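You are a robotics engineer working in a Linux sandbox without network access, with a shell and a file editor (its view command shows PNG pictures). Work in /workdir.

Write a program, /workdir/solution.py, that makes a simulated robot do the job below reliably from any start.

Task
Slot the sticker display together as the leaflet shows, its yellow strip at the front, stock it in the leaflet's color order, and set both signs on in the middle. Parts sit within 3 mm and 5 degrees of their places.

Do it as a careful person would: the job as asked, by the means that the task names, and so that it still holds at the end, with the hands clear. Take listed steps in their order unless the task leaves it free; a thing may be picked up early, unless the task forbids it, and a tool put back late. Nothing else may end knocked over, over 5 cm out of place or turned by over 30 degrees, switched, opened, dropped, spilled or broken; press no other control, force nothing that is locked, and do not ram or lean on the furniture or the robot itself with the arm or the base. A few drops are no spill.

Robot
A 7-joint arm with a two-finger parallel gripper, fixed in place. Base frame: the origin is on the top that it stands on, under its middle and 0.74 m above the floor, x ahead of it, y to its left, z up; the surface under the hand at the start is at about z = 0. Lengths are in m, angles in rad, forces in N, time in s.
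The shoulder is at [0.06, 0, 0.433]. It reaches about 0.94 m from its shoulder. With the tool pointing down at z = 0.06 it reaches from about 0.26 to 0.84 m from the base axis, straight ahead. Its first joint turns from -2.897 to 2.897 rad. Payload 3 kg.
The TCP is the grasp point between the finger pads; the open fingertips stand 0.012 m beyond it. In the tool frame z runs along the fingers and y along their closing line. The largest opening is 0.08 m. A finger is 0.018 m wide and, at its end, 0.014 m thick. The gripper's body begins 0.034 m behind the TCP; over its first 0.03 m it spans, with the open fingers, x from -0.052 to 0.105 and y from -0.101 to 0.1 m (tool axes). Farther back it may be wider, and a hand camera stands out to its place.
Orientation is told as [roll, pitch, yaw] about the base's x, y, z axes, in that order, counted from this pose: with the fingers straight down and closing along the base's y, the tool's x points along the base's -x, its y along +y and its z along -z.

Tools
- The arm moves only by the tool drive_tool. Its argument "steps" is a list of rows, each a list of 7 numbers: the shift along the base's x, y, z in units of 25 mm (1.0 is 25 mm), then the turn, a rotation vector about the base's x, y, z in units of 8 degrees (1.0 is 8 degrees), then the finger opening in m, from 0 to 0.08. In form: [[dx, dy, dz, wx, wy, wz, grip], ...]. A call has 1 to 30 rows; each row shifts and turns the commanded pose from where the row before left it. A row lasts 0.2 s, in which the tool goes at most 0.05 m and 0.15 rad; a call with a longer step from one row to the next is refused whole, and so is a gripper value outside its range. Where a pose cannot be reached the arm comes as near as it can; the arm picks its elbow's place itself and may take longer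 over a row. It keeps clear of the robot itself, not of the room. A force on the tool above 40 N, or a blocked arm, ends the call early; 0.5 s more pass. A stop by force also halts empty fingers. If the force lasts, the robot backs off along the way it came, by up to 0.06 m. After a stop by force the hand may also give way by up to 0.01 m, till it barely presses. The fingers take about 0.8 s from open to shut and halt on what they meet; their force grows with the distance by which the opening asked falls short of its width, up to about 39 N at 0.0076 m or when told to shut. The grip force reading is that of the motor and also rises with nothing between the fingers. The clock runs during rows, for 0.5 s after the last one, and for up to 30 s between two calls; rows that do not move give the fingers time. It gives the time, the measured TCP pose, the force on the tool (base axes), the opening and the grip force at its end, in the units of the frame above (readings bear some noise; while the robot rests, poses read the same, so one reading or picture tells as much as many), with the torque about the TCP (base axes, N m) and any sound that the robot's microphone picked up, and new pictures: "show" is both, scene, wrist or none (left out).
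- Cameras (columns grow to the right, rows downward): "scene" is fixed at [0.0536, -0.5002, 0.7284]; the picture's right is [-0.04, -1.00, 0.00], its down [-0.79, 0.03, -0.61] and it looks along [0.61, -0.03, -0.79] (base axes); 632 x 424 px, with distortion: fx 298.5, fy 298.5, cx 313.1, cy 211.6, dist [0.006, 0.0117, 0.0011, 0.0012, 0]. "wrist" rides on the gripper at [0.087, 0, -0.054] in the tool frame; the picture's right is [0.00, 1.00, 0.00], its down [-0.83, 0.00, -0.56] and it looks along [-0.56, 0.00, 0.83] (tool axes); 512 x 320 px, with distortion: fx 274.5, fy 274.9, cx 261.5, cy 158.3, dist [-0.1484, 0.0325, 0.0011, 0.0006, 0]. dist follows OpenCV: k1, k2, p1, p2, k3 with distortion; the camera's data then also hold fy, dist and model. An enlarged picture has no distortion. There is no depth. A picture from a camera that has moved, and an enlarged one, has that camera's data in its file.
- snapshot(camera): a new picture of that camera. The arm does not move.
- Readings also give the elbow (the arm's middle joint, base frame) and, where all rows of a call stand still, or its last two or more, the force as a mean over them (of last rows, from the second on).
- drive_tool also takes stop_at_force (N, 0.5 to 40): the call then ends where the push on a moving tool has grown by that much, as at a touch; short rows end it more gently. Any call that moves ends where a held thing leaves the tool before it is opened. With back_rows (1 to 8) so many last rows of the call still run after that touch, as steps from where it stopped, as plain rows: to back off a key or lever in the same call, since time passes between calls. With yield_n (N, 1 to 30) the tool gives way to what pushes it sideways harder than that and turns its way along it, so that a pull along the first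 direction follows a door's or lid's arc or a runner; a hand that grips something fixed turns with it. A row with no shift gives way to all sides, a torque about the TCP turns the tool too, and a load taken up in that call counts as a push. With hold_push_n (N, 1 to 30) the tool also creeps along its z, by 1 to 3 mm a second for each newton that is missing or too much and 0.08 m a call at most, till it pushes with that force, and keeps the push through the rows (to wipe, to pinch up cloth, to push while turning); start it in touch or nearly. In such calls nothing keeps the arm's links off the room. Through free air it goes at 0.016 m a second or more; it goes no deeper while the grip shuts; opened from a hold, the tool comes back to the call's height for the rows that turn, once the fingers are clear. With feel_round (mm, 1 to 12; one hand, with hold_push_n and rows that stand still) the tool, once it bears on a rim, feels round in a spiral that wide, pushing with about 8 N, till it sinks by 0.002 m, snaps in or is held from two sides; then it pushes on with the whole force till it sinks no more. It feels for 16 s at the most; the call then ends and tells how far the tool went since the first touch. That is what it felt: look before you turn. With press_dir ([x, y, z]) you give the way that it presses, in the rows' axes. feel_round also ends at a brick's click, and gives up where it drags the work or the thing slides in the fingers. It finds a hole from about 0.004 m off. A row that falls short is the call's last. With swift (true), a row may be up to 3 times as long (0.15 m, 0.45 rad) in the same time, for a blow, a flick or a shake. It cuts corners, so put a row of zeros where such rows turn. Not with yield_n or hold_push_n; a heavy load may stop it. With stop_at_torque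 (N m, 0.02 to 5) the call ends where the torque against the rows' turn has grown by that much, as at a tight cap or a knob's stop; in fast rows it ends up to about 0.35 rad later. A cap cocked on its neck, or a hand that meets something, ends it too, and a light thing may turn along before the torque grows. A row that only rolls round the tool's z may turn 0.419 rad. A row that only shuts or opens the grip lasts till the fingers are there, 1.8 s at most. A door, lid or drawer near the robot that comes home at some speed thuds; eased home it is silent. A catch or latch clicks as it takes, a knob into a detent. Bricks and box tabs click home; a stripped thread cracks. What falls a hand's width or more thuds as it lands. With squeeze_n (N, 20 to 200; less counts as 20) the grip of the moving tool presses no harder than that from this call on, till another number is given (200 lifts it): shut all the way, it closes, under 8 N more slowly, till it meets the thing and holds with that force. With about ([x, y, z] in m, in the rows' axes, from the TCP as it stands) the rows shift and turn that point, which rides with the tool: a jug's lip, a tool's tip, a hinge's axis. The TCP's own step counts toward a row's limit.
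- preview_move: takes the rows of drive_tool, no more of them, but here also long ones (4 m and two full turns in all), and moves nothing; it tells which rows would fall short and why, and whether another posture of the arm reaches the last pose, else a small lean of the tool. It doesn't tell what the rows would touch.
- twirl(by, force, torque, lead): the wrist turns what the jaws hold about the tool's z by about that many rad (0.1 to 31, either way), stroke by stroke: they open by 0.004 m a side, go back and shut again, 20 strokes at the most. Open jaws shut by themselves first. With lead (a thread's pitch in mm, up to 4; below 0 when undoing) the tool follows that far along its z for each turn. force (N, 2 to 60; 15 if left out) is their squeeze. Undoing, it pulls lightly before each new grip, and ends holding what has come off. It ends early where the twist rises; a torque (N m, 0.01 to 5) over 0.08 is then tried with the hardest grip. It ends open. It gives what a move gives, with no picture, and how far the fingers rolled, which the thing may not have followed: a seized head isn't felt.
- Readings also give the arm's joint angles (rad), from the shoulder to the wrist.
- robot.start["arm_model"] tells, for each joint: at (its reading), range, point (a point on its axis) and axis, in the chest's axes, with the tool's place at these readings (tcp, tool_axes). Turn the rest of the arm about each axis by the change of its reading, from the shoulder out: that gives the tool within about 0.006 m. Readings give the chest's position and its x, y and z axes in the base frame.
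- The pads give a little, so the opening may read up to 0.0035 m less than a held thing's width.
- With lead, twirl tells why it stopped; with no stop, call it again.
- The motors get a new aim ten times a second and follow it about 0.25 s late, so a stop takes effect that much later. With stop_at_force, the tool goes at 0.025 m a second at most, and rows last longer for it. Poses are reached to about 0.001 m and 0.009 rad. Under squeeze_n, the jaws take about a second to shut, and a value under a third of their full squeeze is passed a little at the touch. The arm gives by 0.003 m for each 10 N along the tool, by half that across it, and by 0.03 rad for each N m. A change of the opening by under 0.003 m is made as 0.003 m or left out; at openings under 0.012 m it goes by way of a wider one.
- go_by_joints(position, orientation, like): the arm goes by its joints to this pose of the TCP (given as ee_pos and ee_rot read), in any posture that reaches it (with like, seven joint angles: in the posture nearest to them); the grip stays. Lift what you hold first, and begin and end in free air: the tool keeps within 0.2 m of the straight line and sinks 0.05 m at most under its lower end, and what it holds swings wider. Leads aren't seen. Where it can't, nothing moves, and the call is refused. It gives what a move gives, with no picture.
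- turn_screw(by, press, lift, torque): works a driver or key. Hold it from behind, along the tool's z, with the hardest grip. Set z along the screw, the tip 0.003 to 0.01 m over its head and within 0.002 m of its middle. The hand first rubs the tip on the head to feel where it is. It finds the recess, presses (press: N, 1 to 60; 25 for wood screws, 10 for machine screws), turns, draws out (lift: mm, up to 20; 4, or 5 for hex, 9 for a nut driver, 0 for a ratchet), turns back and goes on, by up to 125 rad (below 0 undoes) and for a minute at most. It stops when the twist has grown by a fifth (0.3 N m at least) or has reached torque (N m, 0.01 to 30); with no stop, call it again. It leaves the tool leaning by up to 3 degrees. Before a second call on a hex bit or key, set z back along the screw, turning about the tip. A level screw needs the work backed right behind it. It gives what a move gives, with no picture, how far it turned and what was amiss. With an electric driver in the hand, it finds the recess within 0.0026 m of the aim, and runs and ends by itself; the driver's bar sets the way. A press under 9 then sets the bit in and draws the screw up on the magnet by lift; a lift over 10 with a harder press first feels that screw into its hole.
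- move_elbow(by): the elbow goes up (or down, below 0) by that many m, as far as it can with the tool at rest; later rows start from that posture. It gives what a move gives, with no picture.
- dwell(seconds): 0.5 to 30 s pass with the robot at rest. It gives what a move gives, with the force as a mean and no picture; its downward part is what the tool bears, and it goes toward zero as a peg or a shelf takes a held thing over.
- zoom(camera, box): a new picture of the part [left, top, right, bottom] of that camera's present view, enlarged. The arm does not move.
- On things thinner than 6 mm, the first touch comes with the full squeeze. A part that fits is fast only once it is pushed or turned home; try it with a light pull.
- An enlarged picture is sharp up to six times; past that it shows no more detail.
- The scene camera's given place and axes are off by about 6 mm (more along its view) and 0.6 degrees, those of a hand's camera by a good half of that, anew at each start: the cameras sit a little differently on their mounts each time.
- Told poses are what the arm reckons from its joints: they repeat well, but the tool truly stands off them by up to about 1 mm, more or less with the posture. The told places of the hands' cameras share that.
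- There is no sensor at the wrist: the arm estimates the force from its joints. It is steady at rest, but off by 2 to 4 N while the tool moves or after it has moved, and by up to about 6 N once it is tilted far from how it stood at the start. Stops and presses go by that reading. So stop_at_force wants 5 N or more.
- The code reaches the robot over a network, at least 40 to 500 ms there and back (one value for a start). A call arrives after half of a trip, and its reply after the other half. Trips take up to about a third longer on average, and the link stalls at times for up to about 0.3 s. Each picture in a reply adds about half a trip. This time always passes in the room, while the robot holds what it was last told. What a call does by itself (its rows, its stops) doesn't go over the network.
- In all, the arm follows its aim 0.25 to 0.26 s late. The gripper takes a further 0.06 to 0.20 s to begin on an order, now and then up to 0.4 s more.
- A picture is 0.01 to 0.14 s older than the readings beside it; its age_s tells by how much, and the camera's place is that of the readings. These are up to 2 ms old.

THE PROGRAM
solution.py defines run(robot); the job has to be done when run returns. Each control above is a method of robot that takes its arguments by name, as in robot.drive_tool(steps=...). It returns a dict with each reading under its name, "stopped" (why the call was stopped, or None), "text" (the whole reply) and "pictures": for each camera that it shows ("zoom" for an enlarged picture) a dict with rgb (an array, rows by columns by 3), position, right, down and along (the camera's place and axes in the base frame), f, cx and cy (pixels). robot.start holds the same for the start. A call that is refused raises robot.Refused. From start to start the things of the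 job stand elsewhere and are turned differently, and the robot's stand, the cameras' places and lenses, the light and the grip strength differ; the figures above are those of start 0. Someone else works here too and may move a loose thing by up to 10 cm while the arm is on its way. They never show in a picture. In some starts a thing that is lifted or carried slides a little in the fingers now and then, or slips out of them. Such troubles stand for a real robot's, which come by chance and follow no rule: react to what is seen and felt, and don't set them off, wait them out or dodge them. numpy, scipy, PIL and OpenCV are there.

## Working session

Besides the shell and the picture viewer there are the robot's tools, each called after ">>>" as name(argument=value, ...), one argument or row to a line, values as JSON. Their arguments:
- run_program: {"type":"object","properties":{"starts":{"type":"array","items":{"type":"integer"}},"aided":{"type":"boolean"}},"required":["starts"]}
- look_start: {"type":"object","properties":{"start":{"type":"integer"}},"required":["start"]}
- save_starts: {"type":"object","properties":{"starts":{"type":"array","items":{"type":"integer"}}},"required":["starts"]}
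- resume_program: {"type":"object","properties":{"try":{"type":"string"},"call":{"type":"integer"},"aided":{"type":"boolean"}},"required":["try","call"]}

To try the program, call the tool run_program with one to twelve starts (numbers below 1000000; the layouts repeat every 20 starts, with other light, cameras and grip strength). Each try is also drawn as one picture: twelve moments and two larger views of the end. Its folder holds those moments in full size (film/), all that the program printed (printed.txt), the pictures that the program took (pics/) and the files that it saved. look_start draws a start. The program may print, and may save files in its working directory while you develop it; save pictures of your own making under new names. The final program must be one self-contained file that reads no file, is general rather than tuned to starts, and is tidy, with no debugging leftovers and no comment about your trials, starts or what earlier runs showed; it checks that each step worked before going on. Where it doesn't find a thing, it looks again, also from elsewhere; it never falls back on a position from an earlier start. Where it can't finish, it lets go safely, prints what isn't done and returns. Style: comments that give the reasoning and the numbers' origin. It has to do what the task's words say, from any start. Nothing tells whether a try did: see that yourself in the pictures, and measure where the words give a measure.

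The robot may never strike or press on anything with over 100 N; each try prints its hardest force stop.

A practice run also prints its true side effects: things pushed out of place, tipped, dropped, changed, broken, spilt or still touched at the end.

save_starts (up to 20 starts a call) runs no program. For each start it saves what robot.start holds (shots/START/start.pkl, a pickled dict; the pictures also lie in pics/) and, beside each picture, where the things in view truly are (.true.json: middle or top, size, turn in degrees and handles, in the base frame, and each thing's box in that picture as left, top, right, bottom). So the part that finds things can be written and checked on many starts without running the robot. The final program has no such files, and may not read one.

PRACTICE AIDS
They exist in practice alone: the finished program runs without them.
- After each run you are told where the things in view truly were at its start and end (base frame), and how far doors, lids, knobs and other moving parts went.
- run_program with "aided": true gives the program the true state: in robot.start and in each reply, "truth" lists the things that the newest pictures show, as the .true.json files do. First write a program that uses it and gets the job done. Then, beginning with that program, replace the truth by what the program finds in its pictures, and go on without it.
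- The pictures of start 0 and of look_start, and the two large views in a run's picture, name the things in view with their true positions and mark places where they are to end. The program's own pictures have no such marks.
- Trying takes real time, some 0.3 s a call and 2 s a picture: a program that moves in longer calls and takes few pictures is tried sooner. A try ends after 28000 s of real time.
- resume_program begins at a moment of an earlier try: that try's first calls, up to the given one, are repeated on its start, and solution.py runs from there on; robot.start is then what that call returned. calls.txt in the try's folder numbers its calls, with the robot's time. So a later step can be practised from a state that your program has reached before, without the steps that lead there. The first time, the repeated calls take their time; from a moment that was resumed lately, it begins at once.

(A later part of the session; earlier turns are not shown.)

```bash
cd /workdir && cat src/10_geometry.py src/40_arm.py dev/hooks.py dev/off.py build.sh
```

```text
import collections
import contextlib
import functools
import itertools

import cv2
import numpy as np
from scipy.ndimage import distance_transform_edt
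from scipy.optimize import linear_sum_assignment
from scipy.spatial import ConvexHull
from scipy.spatial.transform import Rotation

MM = 0.001
DEG = np.pi / 180
EX, EY, EZ = np.eye(3)


# ----------------------------------------------------------------------------
# Frames: 4 x 4 matrices, metres
# ----------------------------------------------------------------------------

def frame(origin=(0, 0, 0), axes=None):
    T = np.eye(4)
    T[:3, 3] = origin
    if axes is not None:
        T[:3, :3] = axes
    return T


def shift(x=0.0, y=0.0, z=0.0):
    return frame((x, y, z))


def turn(axis, angle):
    return frame(axes=Rotation.from_rotvec(np.asarray(axis, float) * angle).as_matrix())


def twist(six):
    """The frame for a shift (three numbers) and a rotation vector (three more); or many at once."""
    six = np.array(six, float)
    T = np.zeros(six.shape[:-1] + (4, 4))
    T[..., :3, :3] = Rotation.from_rotvec(six[..., 3:].reshape(-1, 3)).as_matrix().reshape(T[..., :3, :3].shape)
    T[..., :3, 3], T[..., 3, 3] = six[..., :3], 1
    return T


def untwist(T):
    return np.r_[T[:3, 3], Rotation.from_matrix(T[:3, :3]).as_rotvec()]


def inverse(T):
    return frame(-T[:3, :3].T @ T[:3, 3], T[:3, :3].T)


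def apply(T, points):
    return np.asarray(points, float) @ T[:3, :3].T + T[:3, 3]


def unit(v):
    v = np.asarray(v, float)
    return v / np.maximum(np.linalg.norm(v, axis=-1, keepdims=True), 1e-12)


def heading(v):
    return np.arctan2(v[1], v[0])


def apart(A, B):
    """Distance and angle between two frames."""
    six = untwist(inverse(A) @ B)
    return np.linalg.norm(six[:3]), np.linalg.norm(six[3:])


def between(A, B, share):
    """The frame that share of the way from A to B, on a straight line and the short way round."""
    spin = Rotation.from_matrix(B[:3, :3] @ A[:3, :3].T).as_rotvec()
    return frame(A[:3, 3] + share * (B[:3, 3] - A[:3, 3]),
                 Rotation.from_rotvec(share * spin).as_matrix() @ A[:3, :3])


def corners_of(low, high):
    return np.array(list(itertools.product(*zip(low, high))), float)


def distance_to_blocks(points, blocks):
    """From the nearest point to the nearest block (low and high corner); zero if one lies inside."""
    outside = np.maximum(0, np.maximum(blocks[:, None, 0] - points, points - blocks[:, None, 1]))
    return np.sqrt((outside ** 2).sum(2).min())


def scatter(count, dimensions):
    """Evenly spread points in the unit square or cube (an additive recurrence: no grid, no clumps)."""
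    root = 2.0
    for _ in range(20):
        root = (1 + root) ** (1 / (dimensions + 1))
    return (0.5 + np.outer(np.arange(count), root ** -np.arange(1, dimensions + 1.0))) % 1


class Shape:
    """A rigid thing in its own frame, built in millimetres and kept in metres.

    It has four descriptions: points along its edges and coloured specks on its faces (both
    are matched with pictures), convex solids (they hide what is behind them) and points on
    its skin (for clearances).
    """

    def __init__(self, colour, speck_area=4.0):
        self.colour = colour
        self.speck_area = speck_area
        self.edge_step = 0.4 * speck_area ** 0.5
        # One row per edge point: place, direction, the normals of the two faces that meet
        # there, and the way to the brighter side where that is known.
        self.edges = np.zeros((0, 5, 3))
        self.specks = np.zeros((0, 2, 3))     # place and normal
        self.paints = np.zeros(0, "U8")       # each speck's colour
        self.solids = []
        self.skin = np.zeros((0, 3))
        self.vertices = np.zeros((0, 3))

    def edge(self, a, b, normal, other, bright=(0, 0, 0)):
        count = max(1, int(np.linalg.norm(b - a) / self.edge_step))
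        rows = np.empty((count, 5, 3))
        rows[:, 0] = (a + np.outer((np.arange(count) + 0.5) / count, b - a)) * MM
        rows[:, 1:] = [unit(b - a), normal, other, bright]
        self.edges = np.concatenate([self.edges, rows])

    @staticmethod
    def within(outline, normal, points):
        flat = np.delete(np.eye(3), np.argmax(abs(normal)), axis=1)
        polygon = (outline @ flat).astype(np.float32)
        return np.array([cv2.pointPolygonTest(polygon, tuple(p), False) >= 0 for p in points @ flat], bool)

    def face(self, outline, normal):
        outline = np.array(outline)
        u = unit(outline[1] - outline[0]) if len(outline) == 4 else np.eye(3)[np.argmin(abs(normal))]
        axes = np.array([u, np.cross(normal, u)])
        flat = (outline - outline[0]) @ axes.T
        size = np.ptp(flat, axis=0)
        points = outline[0] + (flat.min(0) + size * scatter(round(size.prod() / self.speck_area), 2)) @ axes
        points = points[self.within(outline, normal, points)]
        rows = np.stack([points * MM, np.tile(normal, (len(points), 1))], 1)
        self.specks = np.concatenate([self.specks, rows])
        self.paints = np.append(self.paints, [self.colour] * len(points))

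    def solid(self, vertices):
        vertices, step = np.array(vertices, float), 2 * self.speck_area ** 0.5
        hull = ConvexHull(vertices)
        self.solids.append(np.unique(np.round(hull.equations, 6), axis=0) * [1, 1, 1, MM])
        self.vertices = np.concatenate([self.vertices, vertices * MM])
        points = [self.skin / MM, vertices]
        for triangle in vertices[hull.simplices]:
            a, b, c = min(itertools.permutations(triangle), key=lambda t: np.linalg.norm(t[2] - t[1]))
            for s in np.linspace(0, 1, int(np.linalg.norm(b - a) / step) + 2):
                p, q = a + s * (b - a), a + s * (c - a)
                points.append(np.linspace(p, q, int(np.linalg.norm(q - p) / step) + 2))
        points = np.concatenate(points)
        _, first = np.unique(np.round(points / (0.7 * step)), axis=0, return_index=True)
        self.skin = np.concatenate([points[first], vertices]) * MM
        return self

    def prism(self, outline, low, high, axis):
        """Edges and faces of an anticlockwise outline drawn out along x (0), y (1) or z (2)."""
        u, v = np.delete(np.eye(3), axis, axis=0)
        w = np.eye(3)[axis]
        points = [a * u + b * v for a, b in outline]
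        steps = [np.subtract(q, p) for p, q in zip(outline, outline[1:] + outline[:1])]
        normals = [unit(d[1] * u - d[0] * v) for d in steps]
        for i, p in enumerate(points):
            q = points[(i + 1) % len(points)]
            self.face([p + low * w, q + low * w, q + high * w, p + high * w], normals[i])
            self.edge(p + low * w, q + low * w, normals[i], -w)
            self.edge(p + high * w, q + high * w, normals[i], w)
            if normals[i] @ normals[i - 1] < 0.9:
                self.edge(p + low * w, p + high * w, normals[i], normals[i - 1])
        self.face([p + low * w for p in points], -w)
        self.face([p + high * w for p in points], w)
        return self

    def block(self, low, high):
        (x0, y0, z0), (x1, y1, z1) = low, high
        return self.prism([(x0, y0), (x1, y0), (x1, y1), (x0, y1)], z0, z1, 2).solid(corners_of(low, high))

    def plate(self, lower, upper, thickness):
        """A sheet in the x-z plane between two profiles, both given from left to right."""
        self.prism(lower + upper[::-1], -thickness / 2, thickness / 2, 1)
        cuts = sorted({x for x, _ in lower + upper})
        for x0, x1 in zip(cuts, cuts[1:]):
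            self.solid([(x, y, np.interp(x + nudge, *zip(*profile)))
                        for x, nudge in ((x0, 1e-6), (x1, -1e-6)) for profile in (lower, upper)
                        for y in (-thickness / 2, thickness / 2)])
        return self

    def mark(self, outline, normal, colour, brightness=0):
        """Print or a hole on a face. No colour: any will do. Its rim counts as an edge where the
        inside is known to be brighter (1) or darker (-1) than the outside."""
        outline = np.array(outline, float)
        on = np.nonzero((self.specks[:, 1] @ normal > 0.9)
                        & (abs((self.specks[:, 0] / MM - outline[0]) @ normal) < 0.5))[0]
        self.paints[on[self.within(outline, normal, self.specks[on, 0] / MM)]] = colour
        for a, b in zip(outline, np.roll(outline, -1, axis=0)) if brightness else ():
            inward = np.cross(normal, unit(b - a))
            self.edge(a, b, normal, normal, brightness * inward * np.sign(inward @ (outline.mean(0) - a)))
        return self

    def colours(self):
        return [self.colour] + sorted(set(self.paints) - {self.colour, ""})

    def probes(self):
        return Probes(self)

    def corners(self):
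        return corners_of(self.vertices.min(0), self.vertices.max(0))

    @property
    def size(self):
        return np.ptp(self.vertices, axis=0)

    @property
    def middle(self):
        return self.corners.mean(0)


class Probes:
    """Places at which a picture is asked about a shape: the specks, which should show their
    colour, and a halo 2 mm outside the edges, which should not where an edge is the outline."""

    def __init__(self, shape):
        specks, paints = shape.specks[shape.paints != ""], shape.paints[shape.paints != ""]
        halo = shape.edges[:, 0] + 2 * MM * unit(shape.edges[:, 2] + shape.edges[:, 3])
        hull = ConvexHull(shape.vertices).equations
        outer = ((halo @ hull[:, :3].T + hull[:, 3]).max(1) > MM) & ~shape.edges[:, 4].any(1)
        self.place = np.r_[specks[:, 0], halo[outer]].astype(np.float32)
        self.normals = [np.r_[specks[:, 1], shape.edges[outer, k]].astype(np.float32) for k in (2, 3)]
        self.paint = np.r_[[shape.colours.index(paint) for paint in paints], [0] * outer.sum()]
        self.sign = np.r_[[1] * len(specks), [-1] * outer.sum()].astype(np.float32)
        # The halo counts as a band 3 mm wide.
        self.area = np.where(self.sign > 0, shape.speck_area, 3 * shape.edge_step).astype(np.float32) * MM ** 2

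    def cover(self, eyes, pick=slice(None)):
        """The area that each probe stands for, as seen from each eye."""
        place = self.place[pick]
        first, second = (eyes @ n[pick].T - (place * n[pick]).sum(1) for n in self.normals)
        distance = np.sqrt((eyes ** 2).sum(1)[:, None] - 2 * eyes @ place.T + (place ** 2).sum(1))
        return self.area[pick] * np.where(self.sign[pick] > 0, np.maximum(first, 0) / distance, first * second < 0)


def oblong(centre, length, width, u=EX, v=EY):
    return [np.array(centre) + i * length / 2 * u + j * width / 2 * v
            for i, j in ((-1, -1), (1, -1), (1, 1), (-1, 1))]


def circle(centre, radius, u=EX, v=EY, count=20):
    return [np.array(centre) + radius * (np.cos(a) * u + np.sin(a) * v)
            for a in np.arange(count) * 2 * np.pi / count]




# ----------------------------------------------------------------------------
# The arm
# ----------------------------------------------------------------------------

DOWN = np.diag([-1.0, 1.0, -1.0])     # the tool's axes where ee_rot reads zero
ROW_SHIFT, ROW_TURN = 0.025, 8 * DEG  # the units of a row of drive_tool
TIP = 0.012                           # the fingertips stand this far beyond the TCP
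OPEN = 0.08


class Trouble(Exception):
    """A step did not work; the message says what was seen or felt."""


def hand_blocks(gap):
    """The hand as blocks (low and high corner, tool frame), measured in side views of it."""
    inner = gap / 2 / MM
    finger = [((-9, inner, -6), (9, inner + 14.5, 12)),         # pad and tip
              ((-10, inner + 6, -11), (10, inner + 18.5, -6)),  # the slant above it
              ((-10, inner + 8, -16), (10, inner + 22.5, -11)),
              ((-11, inner + 8, -34), (11, inner + 26.5, -16))]
    blocks = finger + [((x0, -y1, z0), (x1, -y0, z1)) for (x0, y0, z0), (x1, y1, z1) in finger]
    blocks += [((-24, -102, -60), (24, 102, -34)),              # body
               ((-33, -104, -130), (33, 104, -60)),
               ((-53, -45, -93), (-26, 45, -55)),               # housing behind it
               ((69, -14, -91), (106, 14, -54)),                # camera
               ((30, -7, -106), (80, 7, -70)),                  # its stalk
               ((-60, -60, -280), (60, 60, -105))]              # wrist
    return np.array(blocks, float) * MM


@functools.cache
def fingers_shape(gap):
    """The fingers (gap in mm) and the body as the hand camera sees them: they hide things, and the
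    rim of each black pad is a landmark on the tool."""
    shape = Shape("white", 1000.0)
    for low, high in hand_blocks(gap * MM)[:9] / MM:
        shape.solid(corners_of(low - [1, 0.4, 0], high + [0, 0.4, 0]))
    shape.edge_step = 0.2
    for out in (EY, -EY):
        corner = 9 * EX + (gap / 2 + 9.4) * out + 9.4 * EZ
        shape.edge(corner - EZ, corner - 14 * EZ, EX, EX, bright=out)
        shape.edge(corner - out, corner - 9 * out, EX, EX, bright=EZ)
    return shape


def tilt_and_yaw(T):
    """Splits a tool pose into a lean from the vertical (rotation vector) and a turn about it."""
    axis = np.cross(-EZ, T[:3, 2])
    lean = unit(axis) * lean_of(T)
    upright = Rotation.from_rotvec(-lean).as_matrix() @ T[:3, :3] @ DOWN
    return lean, heading(upright[:, 0])


def lean_of(T):
    return np.arccos(np.clip(-T[2, 2], -1, 1))


def tool_pose(position, lean=(0, 0, 0), yaw=0.0):
    return frame(position, Rotation.from_rotvec(lean).as_matrix() @ turn(EZ, yaw)[:3, :3] @ DOWN)


class Kinematics:
    """The chain that robot.start describes. It only sorts out poses that the arm can't take."""

    def __init__(self, start):
        model, chest = start["arm_model"], np.array(start["chest position"])
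        self.at = np.array(model["at"])
        self.low, self.high = np.array(model["range"]).T
        self.middle = (self.low + self.high) / 2
        self.points = np.array(model["point"]) + chest
        self.axes = unit(model["axis"])
        self.tool = frame(model["tcp"] + chest, Rotation.from_matrix(np.transpose(model["tool_axes"])).as_matrix())
        self.shoulder = self.points[1]
        wrist = apply(inverse(self.tool), self.points[5])
        self.wrist_back, self.wrist_aside = -wrist[2], np.linalg.norm(wrist[:2])
        folded = self.at + (np.arange(7) == 3) * (self.high[3] - 0.1 - self.at[3])
        self.nearest = np.linalg.norm(self.forward(folded[None])[1][0, 5] - self.shoulder)

    def forward(self, joints):
        """Tool poses, and each joint's point and axis, for rows of joint angles."""
        R, t = np.tile(np.eye(3), (len(joints), 1, 1)), np.zeros((len(joints), 3))
        points, axes = [], []
        for i, (point, axis) in enumerate(zip(self.points, self.axes)):
            points.append(R @ point + t)
            axes.append(R @ axis)
            R = R @ Rotation.from_rotvec(np.outer(joints[:, i] - self.at[i], axis)).as_matrix()
            t = points[-1] - R @ point
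        tools = np.tile(np.eye(4), (len(joints), 1, 1))
        tools[:, :3, :3], tools[:, :3, 3] = R @ self.tool[:3, :3], R @ self.tool[:3, 3] + t
        return tools, np.stack(points, 1), np.stack(axes, 1)

    def wrist_turn(self, T):
        """The last joint's angle for this pose, roughly; it has no wrap inside its range."""
        angle = heading(T[:3, 3] - self.shoulder) - tilt_and_yaw(T)[1]
        return self.middle[6] + (angle - self.middle[6] + np.pi) % (2 * np.pi) - np.pi

    def solve(self, poses, spare=0.06):
        """Joint angles with the elbow up, and whether each pose is reached, spare rad off the stops."""
        poses = np.array(poses)
        joints = np.array([[heading(T[:3, 3] - self.shoulder), 0.5, 0, 1.9, 0, 0.7, self.wrist_turn(T)]
                           for T in poses])
        low, high = self.low + spare, self.high - spare
        low[3] = 0.5    # the arm is straight at 0.47: beyond that the elbow would snap through
        for k in range(40):
            tools, points, axes = self.forward(joints)
            spin = Rotation.from_matrix(poses[:, :3, :3] @ tools[:, :3, :3].transpose(0, 2, 1)).as_rotvec()
            error = np.c_[poses[:, :3, 3] - tools[:, :3, 3], 0.2 * spin]
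            reached = np.linalg.norm(error, axis=1) < 0.001
            if reached.all():
                break
            J = np.concatenate([np.cross(axes, tools[:, None, :3, 3] - points), 0.2 * axes], 2)
            ease = np.where((joints <= low) | (joints >= high), 0.2, 1.0) * [1, 1, 0.3, 1, 0.6, 1, 1]
            J = J * ease[:, :, None]
            damped = J.transpose(0, 2, 1) @ J + (2e-3 if k < 8 else 5e-5) * np.eye(6)
            step = ease * (J @ np.linalg.solve(damped, error[:, :, None]))[:, :, 0]
            step *= np.minimum(1, 0.4 / np.maximum(abs(step).max(1, keepdims=True), 1e-9))
            joints = np.clip(joints + step, low, high)
        return joints, reached

    def eased(self, T):
        """Near its own base the arm can't fold enough for an upright hand: this leans it outward as far as needed."""
        out = unit((T[:3, 3] - self.shoulder) * [1, 1, 0])
        for lean in np.arange(0, 45, 1.5) * DEG:
            axes = turn(np.cross(EZ, out), lean)[:3, :3] @ T[:3, :3]
            wrist = T[:3, 3] - self.wrist_back * axes[:, 2] - self.wrist_aside * unit(out - (out @ axes[:, 2]) * axes[:, 2])
            if np.linalg.norm(wrist - self.shoulder) > self.nearest:
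                break
        return frame(T[:3, 3], axes)

    def swing(self, A, B, step=0.03):
        """Poses on the way from A to B, turning the way that keeps the last joint in its range."""
        ends = [np.r_[T[:3, 3], tilt_and_yaw(T)[0], self.wrist_turn(T)] for T in (A, B)]
        change = ends[1] - ends[0]
        count = 1 + int(max(np.linalg.norm(change[:3]), 0.25 * np.linalg.norm(change[3:])) / step)
        return [tool_pose(e[:3], e[3:6], heading(e[:3] - self.shoulder) - e[6])
                for e in np.linspace(*ends, count + 1)[1:]]


class Arm:
    """Moves in the base frame, on top of drive_tool's relative rows."""

    def __init__(self, robot):
        self.robot = robot
        self.reading = robot.start
        self.chain = Kinematics(robot.start)
        self.grip = OPEN

    @property
    def pose(self):
        r = self.reading
        return frame(r["ee_pos"], Rotation.from_euler("xyz", r["ee_rot"]).as_matrix() @ DOWN)

    @property
    def gap(self):
        return self.reading["finger_gap"]

    @property
    def force(self):
        return np.array(self.reading.get("mean force", self.reading["contact_force"]))

    def rows(self, path, pace, spin):
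        """Even rows along a path of poses. A corner gets a row's end; a gentle bend needn't."""
        rows, last = [], self.pose
        for T, following in itertools.zip_longest(path, path[1:]):
            move = T[:3, 3] - last[:3, 3]
            rotation = Rotation.from_matrix(T[:3, :3] @ last[:3, :3].T).as_rotvec()
            need = max(np.linalg.norm(move) / pace, np.linalg.norm(rotation) / spin)
            if following is not None and (need < 0.02 or need < 0.5 and unit(move) @ unit(following[:3, 3] - T[:3, 3]) > 0.95):
                continue
            count = 1 + int(need)
            rows += [[*(move / count / ROW_SHIFT), *(rotation / count / ROW_TURN), self.grip]] * count
            last = T
        return [[float(x) for x in row] for row in rows]

    def follow(self, path, pace=0.045, spin=0.14, **options):
        """Goes through these poses at so many m and rad a row. Returns why it stopped, or None."""
        rows = self.rows(path, pace, spin)
        for first in range(0, len(rows), 30):
            self.reading = self.robot.drive_tool(steps=rows[first:first + 30], **options)
            if self.reading["stopped"]:
                return self.reading["stopped"]
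        return None

    def rest(self, rows=1, **options):
        self.reading = self.robot.drive_tool(steps=[[0.0] * 6 + [self.grip]] * rows, **options)

    def set_grip(self, opening, **options):
        self.grip = float(np.clip(opening, 0, OPEN))
        self.rest(**options)

# ---- dev hooks (not part of the final program)
import time as _time, pickle as _pickle, traceback as _tb
_LOG = open("log.txt", "w")
_S = dict(n=0, truth={}, job=None, t0=_time.time(), k=0, sim=0)
def log(*a):
    print(f"[{_S['n']:3d} {_S['sim']:4.0f}s]", *a, file=_LOG, flush=True)
def _f(v, k=1000, d=1):
    return "(" + " ".join(f"{x*k:.{d}f}" for x in np.ravel(v)) + ")"
def _six(T):
    s = untwist(T); return _f(s[:3]) + _f(s[3:], 1 / DEG)
class _Robot:
    def __init__(self, r): self.r = r; self.start = r.start; self.Refused = r.Refused
    def __getattr__(self, name):
        fn = getattr(self.r, name)
        def call(**kw):
            out = fn(**kw); _S['n'] += 1; _S['sim'] = out.get('time_s', _S['sim'])
            if out.get('truth'): _S['truth'] = out['truth']
            if name == 'drive_tool':
                if out['stopped'] and 'stop_at_force' not in kw or out['stopped'] and 'force' not in str(out['stopped']) and 'touch' not in str(out['stopped']): log('STOPPED', out['stopped'], '|', out['text'][:300].replace('\n', ' '))
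                for line in out['text'].split('\n'):
                    if 'sound' in line.lower() or 'heard' in line.lower(): log('SOUND', line)
            return out
        return call
def _draw(view, things):
    im = np.clip(view.rgb, 0, 255).astype(np.uint8); im = cv2.resize(im, None, fx=2, fy=2, interpolation=cv2.INTER_CUBIC)
    for t in things:
        P, sl, off = edge_offsets(view, t, [o for o in things if o is not t], 2)
        for q, o in zip((view.project(P) + .5) * 2 - .5, off): cv2.circle(im, tuple(int(x) for x in np.round(q)), 0, (0, 255, 0) if abs(o) < 0.8 else (255, 0, 255), -1)
    return np.ascontiguousarray(im[::-1, ::-1, ::-1])
def _wrap(cls, name, after=None, before=None):
    fn = getattr(cls, name)
    def w(self, *a, **k):
        ctx = before(self, *a, **k) if before else None
        try: out = fn(self, *a, **k)
        except Trouble as e:
            if not getattr(e, 'logged', 0): log('TROUBLE in', name, ':', e); e.logged = 1
            raise
        if after: after(self, ctx, out, *a, **k)
        return out
    setattr(cls, name, w)
def _snap(self, ctx, view, *a, **k):
    view.n = _S['n']
    _pickle.dump(dict(rgb=view.rgb.astype(np.uint8), told=view.told, f=view.f, centre=view.centre, hand=view.hand.pose, gap=self.arm.gap, error=self.camera.error, gain=self.camera.gain,
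                      things={t.name: t.pose for t in self.backdrop() + [self.mat] if t.name != 'holder'}, holders=[(t.shape.size[0], t.pose) for t in self.holders], placed=[p.name for p in self.parts if p.placed], held=self.held and self.held.name, bare=self.bare.votes.astype(np.float16), grasp=self.grasp, truth=_S['truth']), open(f"view{view.n:03d}.pkl", "wb"))
_wrap(Bench, 'snap', _snap)
def _track(self, before, out, part, view, *a):
    if out is False or (out and (not a or apart(before, part.pose)[0] > 0.003 or apart(before, part.pose)[1] > 0.05)):
        log('  track', part.name, out, 'merit %.2f' % _S.get('merit', 0), _six(inverse(before) @ part.pose))
_wrap(Job, 'track', _track, lambda self, part, view, *a: part.pose)
_refine = refine
def refine(*a):
    _S['merit'] = _refine(*a); return _S['merit']
_wrap(Bench, 'seek', lambda self, c, out, part, *a, **k: (self.ceiling < 0.2 and _S.get('started')) and log('  seek', part.name, out, out and _f(part.middle)))
def _sd(self, before, out, view):
    log('  display share %.2f' % out, _six(inverse(before) @ self.base.pose))
_wrap(Job, 'sight_display', _sd, lambda self, view: self.base.pose)
def _sh(self, before, out, view):
    log('  held merit %.2f' % out, _six(inverse(before) @ self.grasp), 'gap %.1f' % (self.arm.gap * 1000))
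_wrap(Job, 'sight_held', _sh, lambda self, view: self.grasp)
def _lower(self, c, out, goal, way):
    T = inverse(self.base.pose)
    log('  lower h=%.1f' % (out * 1000), 'off', _f(T[:3, :3] @ (self.held.pose[:3, 3] - goal[:3, 3])), _f(untwist(inverse(goal) @ self.held.pose)[3:], 1 / DEG), 'F', _f(T[:3, :3] @ self.arm.force, 1), 'stop' if self.arm.reading['stopped'] else 'free')
_wrap(Job, 'lower', _lower)
def _take(self, c, out, part, plan):
    log('  took', part.name, _f(plan.grasp.tool[:3, 3], d=0), 'w %.0f open %.0f gap %.1f lean %.0f price %.2f' % (plan.grasp.width * 1000, plan.opening * 1000, self.arm.gap * 1000, lean_of(self.arm.pose) / DEG, plan.price), 'r %.2f' % np.linalg.norm(self.arm.pose[:2, 3]))
def _pre(self, part):
    _S['started'] = 1; log(part.name.upper(), 'real %.0f cpu %.0f' % (_time.time() - _S['t0'], _time.process_time()))
_wrap(Job, 'take', _take)
_wrap(Job, 'advance', None, _pre)
_wrap(Job, 'set_down', lambda self, c, out, goal: log('  parked at', _f(apply(inverse(self.base.pose), goal[:3, 3]), d=0), 'up', goal[2, :3].round(1)))
_wrap(Bench, 'lose', None, lambda self, part: log('  LOST', part.name))
_wrap(Job, 'misplacement', lambda self, c, out, part: log('  misplaced %s %.1f mm %.1f deg' % (part.name, out[0] * 1000, out[1] / DEG), _f(apply(inverse(self.base.pose), part.pose[:3, 3]) - np.array(part.place) * MM)))
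_wrap(Job, 'recover', None, lambda self: log('  RECOVER', self.held and self.held.name))
_wrap(Job, 'strayed', lambda self, c, out, part, view: out and log('  strayed?', part.name))
for _n in ('insert', 'approach', 'hover', 'travel', 'move', 'find', 'plan'): _wrap(Job, _n)
_run = run
def run(robot):
    try: _run(_Robot(robot))
    except Exception: log(_tb.format_exc()); raise
    log('END real %.0f' % (_time.time() - _S['t0']))
# offline helpers: load solution + a saved view as a Job
import sys, os, pickle, glob, time
sys.path.insert(0,'/workdir/dev')
exec(''.join(open(f).read() for f in sorted(glob.glob('/workdir/src/*.py'))))
from util import save
class FakeRobot:
    def __init__(s,start): s.start=start
def load_view(run,n=None):
    d0=glob.glob(f'/workdir/runs/{run}*')[0]
    f=sorted(glob.glob(d0+'/view*.pkl'))[-1] if n is None else f'{d0}/view{n:03d}.pkl'
    d=pickle.load(open(f,'rb'))
    k=int(d0.split('start')[-1])%20
    job=Job(FakeRobot(pickle.load(open(f'/workdir/shots/{k}/start.pkl','rb'))))
    stock,(small,header),structure=boxes(),signs(),frame_parts()
    small.carrier,header.carrier=structure[4],structure[7]
    job.parts=structure+[small,header]+list(stock.values())
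    for i,c in enumerate(BOX_COLOURS): assign(stock[c],i//3,i%3)
    job.by={t.name:t for t in job.parts+[job.base,job.leaflet,job.mat,job.table,job.pedestal]}
    for name,pose in d['things'].items(): job.by[name].pose=pose
    job.holders=[Thing('holder',holder_shape(l/MM),P) for l,P in d.get('holders',[])]
    for name in d['placed']: job.by[name].placed=True
    job.held=job.by[d['held']] if d['held'] else None; job.grasp=d['grasp']
    job.camera.error,job.camera.gain=d['error'],d['gain']; job.ceiling=0.135
    H=d['hand']
    job.arm.reading=dict(job.arm.reading,ee_pos=H[:3,3],ee_rot=Rotation.from_matrix(H[:3,:3]@DOWN).as_euler('xyz'),finger_gap=d['gap'])
    T=d['told']
    view=View(dict(rgb=d['rgb'],position=T[:3,3],right=T[:3,0],down=T[:3,1],along=T[:3,2],f=d['f'],cx=d['centre'][0],cy=d['centre'][1]),job.camera,Thing('hand',fingers_shape(round(d['gap']/MM*2)/2),H))
    job.truth=d['truth']; job.bare.votes=d.get('bare',job.bare.votes).astype(float)
    return job,view
def draw(view,things,scale=2):
    im=np.clip(view.rgb,0,255).astype(np.uint8); im=cv2.resize(im,None,fx=scale,fy=scale,interpolation=cv2.INTER_CUBIC)
    for t in things:
        P,sl,off=edge_offsets(view,t,[o for o in things if o is not t],2)
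        for q,o in zip((view.project(P)+.5)*scale-.5,off): cv2.circle(im,tuple(int(x) for x in np.round(q)),0,(0,255,0) if abs(o)<0.8 else (255,0,255),-1)
    return np.ascontiguousarray(im[::-1,::-1])
def dry_run(job,verbose=True):
    order=job.parts[:9]+[job.by[BOX_COLOURS[3*r+c]+' box'] for r in range(3) for c in (2,1,0)]+[job.parts[9]]
    for w in order:
        for k in range(6):
            if w.placed: break
            t=time.time()
            try: part,plan,last=job.plan(w)
            except Trouble as e:
                print('   FAIL',e,'r %.2f'%np.linalg.norm(w.middle[:2]),f3(apply(inverse(job.base.pose),w.middle),d=0),'t %.1f'%(time.time()-t)); w.pose=job.places(w)[0]; w.placed=True; break
            l=lean_of(part.pose@plan.grasp.tool)/DEG
            if verbose or not last or l>1 or plan.price>1: print('  ',w.name,'|',part.name if part is not w else '','' if last else 'PARK '+f3(apply(inverse(job.base.pose),plan.goal[:3,3]),d=0),f3(plan.grasp.tool[:3,3],d=0),'w %.0f'%(plan.grasp.width*1000),'lean %.0f %.0f'%(l,lean_of(plan.goal@plan.grasp.tool)/DEG),'price %.2f open %.0f t %.1f'%(plan.price,plan.opening*1000,time.time()-t))
            part.pose=plan.goal; part.placed=last
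        else: print('   LOOP',w.name)
def f3(v,k=1000,d=1): return "("+" ".join(f"{x*k:.{d}f}" for x in np.ravel(v))+")"
def six(T):
    s=untwist(T); return f3(s[:3])+f3(s[3:],1/DEG)
if __name__=='__main__':
    # off.py run scale cols n n n : overlays with the poses known at the next saved view
    run,scale,cols=sys.argv[1],int(sys.argv[2]),int(sys.argv[3]); ims=[]
    for n in sys.argv[4:]:
        job,view=load_view(run,int(n)); ims.append(draw(view,job.things(),scale) if scale>1 else np.ascontiguousarray(view.rgb.astype(np.uint8)[::-1,::-1]))
        cv2.putText(ims[-1],n,(4,14),0,0.5,(255,0,255),1)
    save('a',ims,cols)
#!/bin/bash
cd /workdir
if [ "$1" = final ]; then cat src/*.py > solution.py; else cat src/*.py dev/hooks.py > solution.py; fi
python -m py_compile solution.py && python -m pyflakes solution.py 2>/dev/null; wc -l solution.py
```

```bash
cd /workdir && ./build.sh
```

```text
1751 solution.py
```

>>> run_program(
  starts=[0,3,15,2],
)

```text
start 0: the program ran to its end; ended at 1118 s after 842 calls; force stops 0; side effects: none; picture: runs/016_start0/film.png
truly, at the start (base frame, m): low step middle [0.301, -0.219, 0.021], turned -133.0 degrees; high step middle [0.262, -0.191, 0.033], turned 45.0 degrees; stepped side middle [0.38, -0.112, 0.06], turned 45.0 degrees; stepped side middle [0.426, -0.066, 0.06], turned 45.0 degrees; slotted rail middle [0.463, -0.393, 0.02], turned 45.0 degrees; slotted rail middle [0.424, -0.354, 0.02], turned 45.0 degrees; slotted rail middle [0.385, -0.315, 0.02], turned 45.0 degrees; back panel middle [0.346, -0.276, 0.032], turned 45.0 degrees; red sticker box middle [0.717, 0.03, 0.041], turned 77.0 degrees; orange sticker box middle [0.675, -0.158, 0.041], turned 10.0 degrees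; yellow sticker box middle [0.878, 0.017, 0.041], turned -80.0 degrees; green sticker box middle [0.583, -0.278, 0.041], turned -61.0 degrees; teal sticker box middle [0.865, 0.087, 0.041], turned 26.0 degrees; blue sticker box middle [0.774, -0.063, 0.041], turned -106.0 degrees; purple sticker box middle [0.803, -0.107, 0.041], turned 30.0 degrees; pink sticker box middle [0.643, 0.208, 0.041], turned 85.0 degrees
truly, at the end (base frame, m): low step middle [0.558, -0.132, 0.039], turned -127.0 degrees; high step middle [0.539, -0.117, 0.051], turned 53.0 degrees; stepped side middle [0.381, -0.112, 0.06], turned 45.0 degrees; stepped side middle [0.677, -0.014, 0.06], turned 165.0 degrees; slotted rail middle [0.463, -0.393, 0.02], turned 45.0 degrees; slotted rail middle [0.425, -0.354, 0.02], turned 45.0 degrees; slotted rail middle [0.386, -0.315, 0.02], turned 45.0 degrees; back panel middle [0.347, -0.276, 0.032], turned 45.0 degrees; red sticker box middle [0.717, 0.03, 0.041], turned 77.0 degrees; orange sticker box middle [0.675, -0.158, 0.041], turned 10.0 degrees; yellow sticker box middle [0.878, 0.017, 0.041], turned -79.0 degrees; green sticker box middle [0.584, -0.278, 0.041], turned -61.0 degrees; teal sticker box middle [0.865, 0.087, 0.041], turned 26.0 degrees; blue sticker box middle [0.774, -0.063, 0.041], turned -106.0 degrees; purple sticker box middle [0.803, -0.107, 0.041], turned 30.0 degrees; pink sticker box middle [0.644, 0.208, 0.041], turned 85.0 degrees
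Not done: there is no free way to where the hand should go

start 3: the program did not end by itself; ended at 6372 s after 5377 calls; force stops 2, the hardest at 40 N; side effects: sd rail2 is still touched; picture: runs/016_start3/film.png
truly, at the start (base frame, m): low step middle [0.293, -0.274, 0.021], turned 45.0 degrees; high step middle [0.303, -0.163, 0.033], turned 42.0 degrees; stepped side middle [0.38, -0.112, 0.06], turned 45.0 degrees; stepped side middle [0.426, -0.066, 0.06], turned 45.0 degrees; slotted rail middle [0.463, -0.393, 0.02], turned 45.0 degrees; slotted rail middle [0.424, -0.354, 0.02], turned 45.0 degrees; slotted rail middle [0.385, -0.315, 0.02], turned 45.0 degrees; back panel middle [0.346, -0.276, 0.032], turned 45.0 degrees; red sticker box middle [0.694, 0.064, 0.041], turned -32.0 degrees; orange sticker box middle [0.709, -0.136, 0.041], turned 142.0 degrees; yellow sticker box middle [0.702, -0.189, 0.041], turned 137.0 degrees; green sticker box middle [0.666, -0.222, 0.041], turned -14.0 degrees; teal sticker box middle [0.853, 0.076, 0.041], turned -142.0 degrees; blue sticker box middle [0.826, 0.129, 0.041], turned -34.0 degrees; purple sticker box middle [0.686, 0.238, 0.041], turned -97.0 degrees; pink sticker box middle [0.909, 0.038, 0.041], turned -151.0 degrees
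truly, at the end (base frame, m): low step middle [0.557, -0.135, 0.039], turned 44.0 degrees; high step middle [0.54, -0.117, 0.051], turned 44.0 degrees; stepped side middle [0.609, -0.081, 0.07], turned 44.0 degrees; stepped side middle [0.501, -0.185, 0.07], turned 44.0 degrees; slotted rail middle [0.463, -0.393, 0.02], turned 45.0 degrees; slotted rail middle [0.581, -0.159, 0.038], turned 44.0 degrees; slotted rail middle [-0.822, -0.332, 0.345], turned 69.0 degrees; back panel middle [0.754, 0.005, 0.032], turned 75.0 degrees; red sticker box middle [0.694, 0.064, 0.041], turned -32.0 degrees; orange sticker box middle [0.709, -0.137, 0.041], turned 142.0 degrees; yellow sticker box middle [0.702, -0.189, 0.041], turned 137.0 degrees; green sticker box middle [0.666, -0.222, 0.041], turned -14.0 degrees; teal sticker box middle [0.854, 0.076, 0.041], turned -142.0 degrees; blue sticker box middle [0.826, 0.129, 0.041], turned -34.0 degrees; purple sticker box middle [0.686, 0.237, 0.041], turned -97.0 degrees; pink sticker box middle [0.909, 0.038, 0.041], turned -151.0 degrees

start 15: the program ran to its end; ended at 124 s after 53 calls; force stops 0; side effects: none; picture: runs/016_start15/film.png
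truly, at the start (base frame, m): low step middle [0.269, 0.085, 0.021], turned 45.0 degrees; high step middle [0.226, 0.127, 0.033], turned 45.0 degrees; stepped side middle [0.345, 0.206, 0.06], turned 45.0 degrees; stepped side middle [0.391, 0.252, 0.06], turned 45.0 degrees; slotted rail middle [0.428, -0.074, 0.02], turned 45.0 degrees; slotted rail middle [0.389, -0.035, 0.02], turned 45.0 degrees; slotted rail middle [0.35, 0.003, 0.02], turned 45.0 degrees; back panel middle [0.311, 0.042, 0.032], turned 45.0 degrees; red sticker box middle [0.585, 0.355, 0.041], turned -14.0 degrees; orange sticker box middle [0.677, 0.148, 0.041], turned 97.0 degrees; yellow sticker box middle [0.675, 0.537, 0.041], turned -43.0 degrees; green sticker box middle [0.82, 0.281, 0.041], turned 57.0 degrees; teal sticker box middle [0.512, 0.42, 0.041], turned 32.0 degrees; blue sticker box middle [0.682, 0.247, 0.041], turned 155.0 degrees; purple sticker box middle [0.62, 0.121, 0.041], turned -40.0 degrees; pink sticker box middle [0.743, 0.416, 0.041], turned 148.0 degrees
truly, at the end (base frame, m): low step middle [0.521, 0.186, 0.039], turned 45.0 degrees; high step middle [0.226, 0.127, 0.033], turned 45.0 degrees; stepped side middle [0.345, 0.206, 0.06], turned 45.0 degrees; stepped side middle [0.391, 0.252, 0.06], turned 45.0 degrees; slotted rail middle [0.428, -0.074, 0.02], turned 45.0 degrees; slotted rail middle [0.389, -0.035, 0.02], turned 45.0 degrees; slotted rail middle [0.35, 0.003, 0.02], turned 45.0 degrees; back panel middle [0.311, 0.042, 0.032], turned 45.0 degrees; red sticker box middle [0.585, 0.355, 0.041], turned -14.0 degrees; orange sticker box middle [0.677, 0.148, 0.041], turned 97.0 degrees; yellow sticker box middle [0.675, 0.537, 0.041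], turned -43.0 degrees; green sticker box middle [0.82, 0.281, 0.041], turned 57.0 degrees; teal sticker box middle [0.512, 0.42, 0.041], turned 32.0 degrees; blue sticker box middle [0.682, 0.247, 0.041], turned 155.0 degrees; purple sticker box middle [0.62, 0.121, 0.041], turned -40.0 degrees; pink sticker box middle [0.743, 0.416, 0.041], turned 148.0 degrees
Not done: there is no way to grip the high step

start 2: the program ran to its end; ended at 674 s after 344 calls; force stops 0; side effects: none; picture: runs/016_start2/film.png
truly, at the start (base frame, m): low step middle [0.25, -0.18, 0.021], turned 0.0 degrees; high step middle [0.25, -0.12, 0.033], turned 0.0 degrees; stepped side middle [0.39, -0.148, 0.06], turned 0.0 degrees; stepped side middle [0.455, -0.148, 0.06], turned 0.0 degrees; slotted rail middle [0.25, -0.405, 0.02], turned 0.0 degrees; slotted rail middle [0.25, -0.35, 0.02], turned 0.0 degrees; slotted rail middle [0.25, -0.295, 0.02], turned 0.0 degrees; back panel middle [0.25, -0.24, 0.032], turned 0.0 degrees; red sticker box middle [0.464, -0.398, 0.041], turned 173.0 degrees; orange sticker box middle [0.763, -0.307, 0.041], turned 38.0 degrees; yellow sticker box middle [0.637, -0.438, 0.041], turned 118.0 degrees; green sticker box middle [0.544, -0.411, 0.041], turned 168.0 degrees; teal sticker box middle [0.863, -0.188, 0.041], turned 152.0 degrees; blue sticker box middle [0.674, -0.37, 0.041], turned -143.0 degrees; purple sticker box middle [0.495, -0.129, 0.041], turned 161.0 degrees; pink sticker box middle [0.73, -0.183, 0.041], turned -18.0 degrees
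truly, at the end (base frame, m): low step middle [0.504, -0.29, 0.039], turned 1.0 degrees; high step middle [0.504, -0.266, 0.051], turned 0.0 degrees; stepped side middle [0.578, -0.292, 0.074], turned 0.0 degrees; stepped side middle [0.429, -0.288, 0.07], turned 0.0 degrees; slotted rail middle [0.504, -0.303, 0.065], turned -2.0 degrees; slotted rail middle [0.503, -0.328, 0.042], turned -2.0 degrees; slotted rail middle [0.504, -0.279, 0.093], turned 1.0 degrees; back panel middle [0.608, -0.158, 0.032], turned 30.0 degrees; red sticker box middle [0.464, -0.398, 0.041], turned 173.0 degrees; orange sticker box middle [0.763, -0.307, 0.041], turned 38.0 degrees; yellow sticker box middle [0.637, -0.438, 0.041], turned 118.0 degrees; green sticker box middle [0.544, -0.411, 0.041], turned 168.0 degrees; teal sticker box middle [0.863, -0.188, 0.041], turned 152.0 degrees; blue sticker box middle [0.674, -0.37, 0.041], turned -143.0 degrees; purple sticker box middle [0.377, -0.386, 0.041], turned 120.0 degrees; pink sticker box middle [0.73, -0.183, 0.041], turned -18.0 degrees
Not done: there is no way to grip the back panel
```

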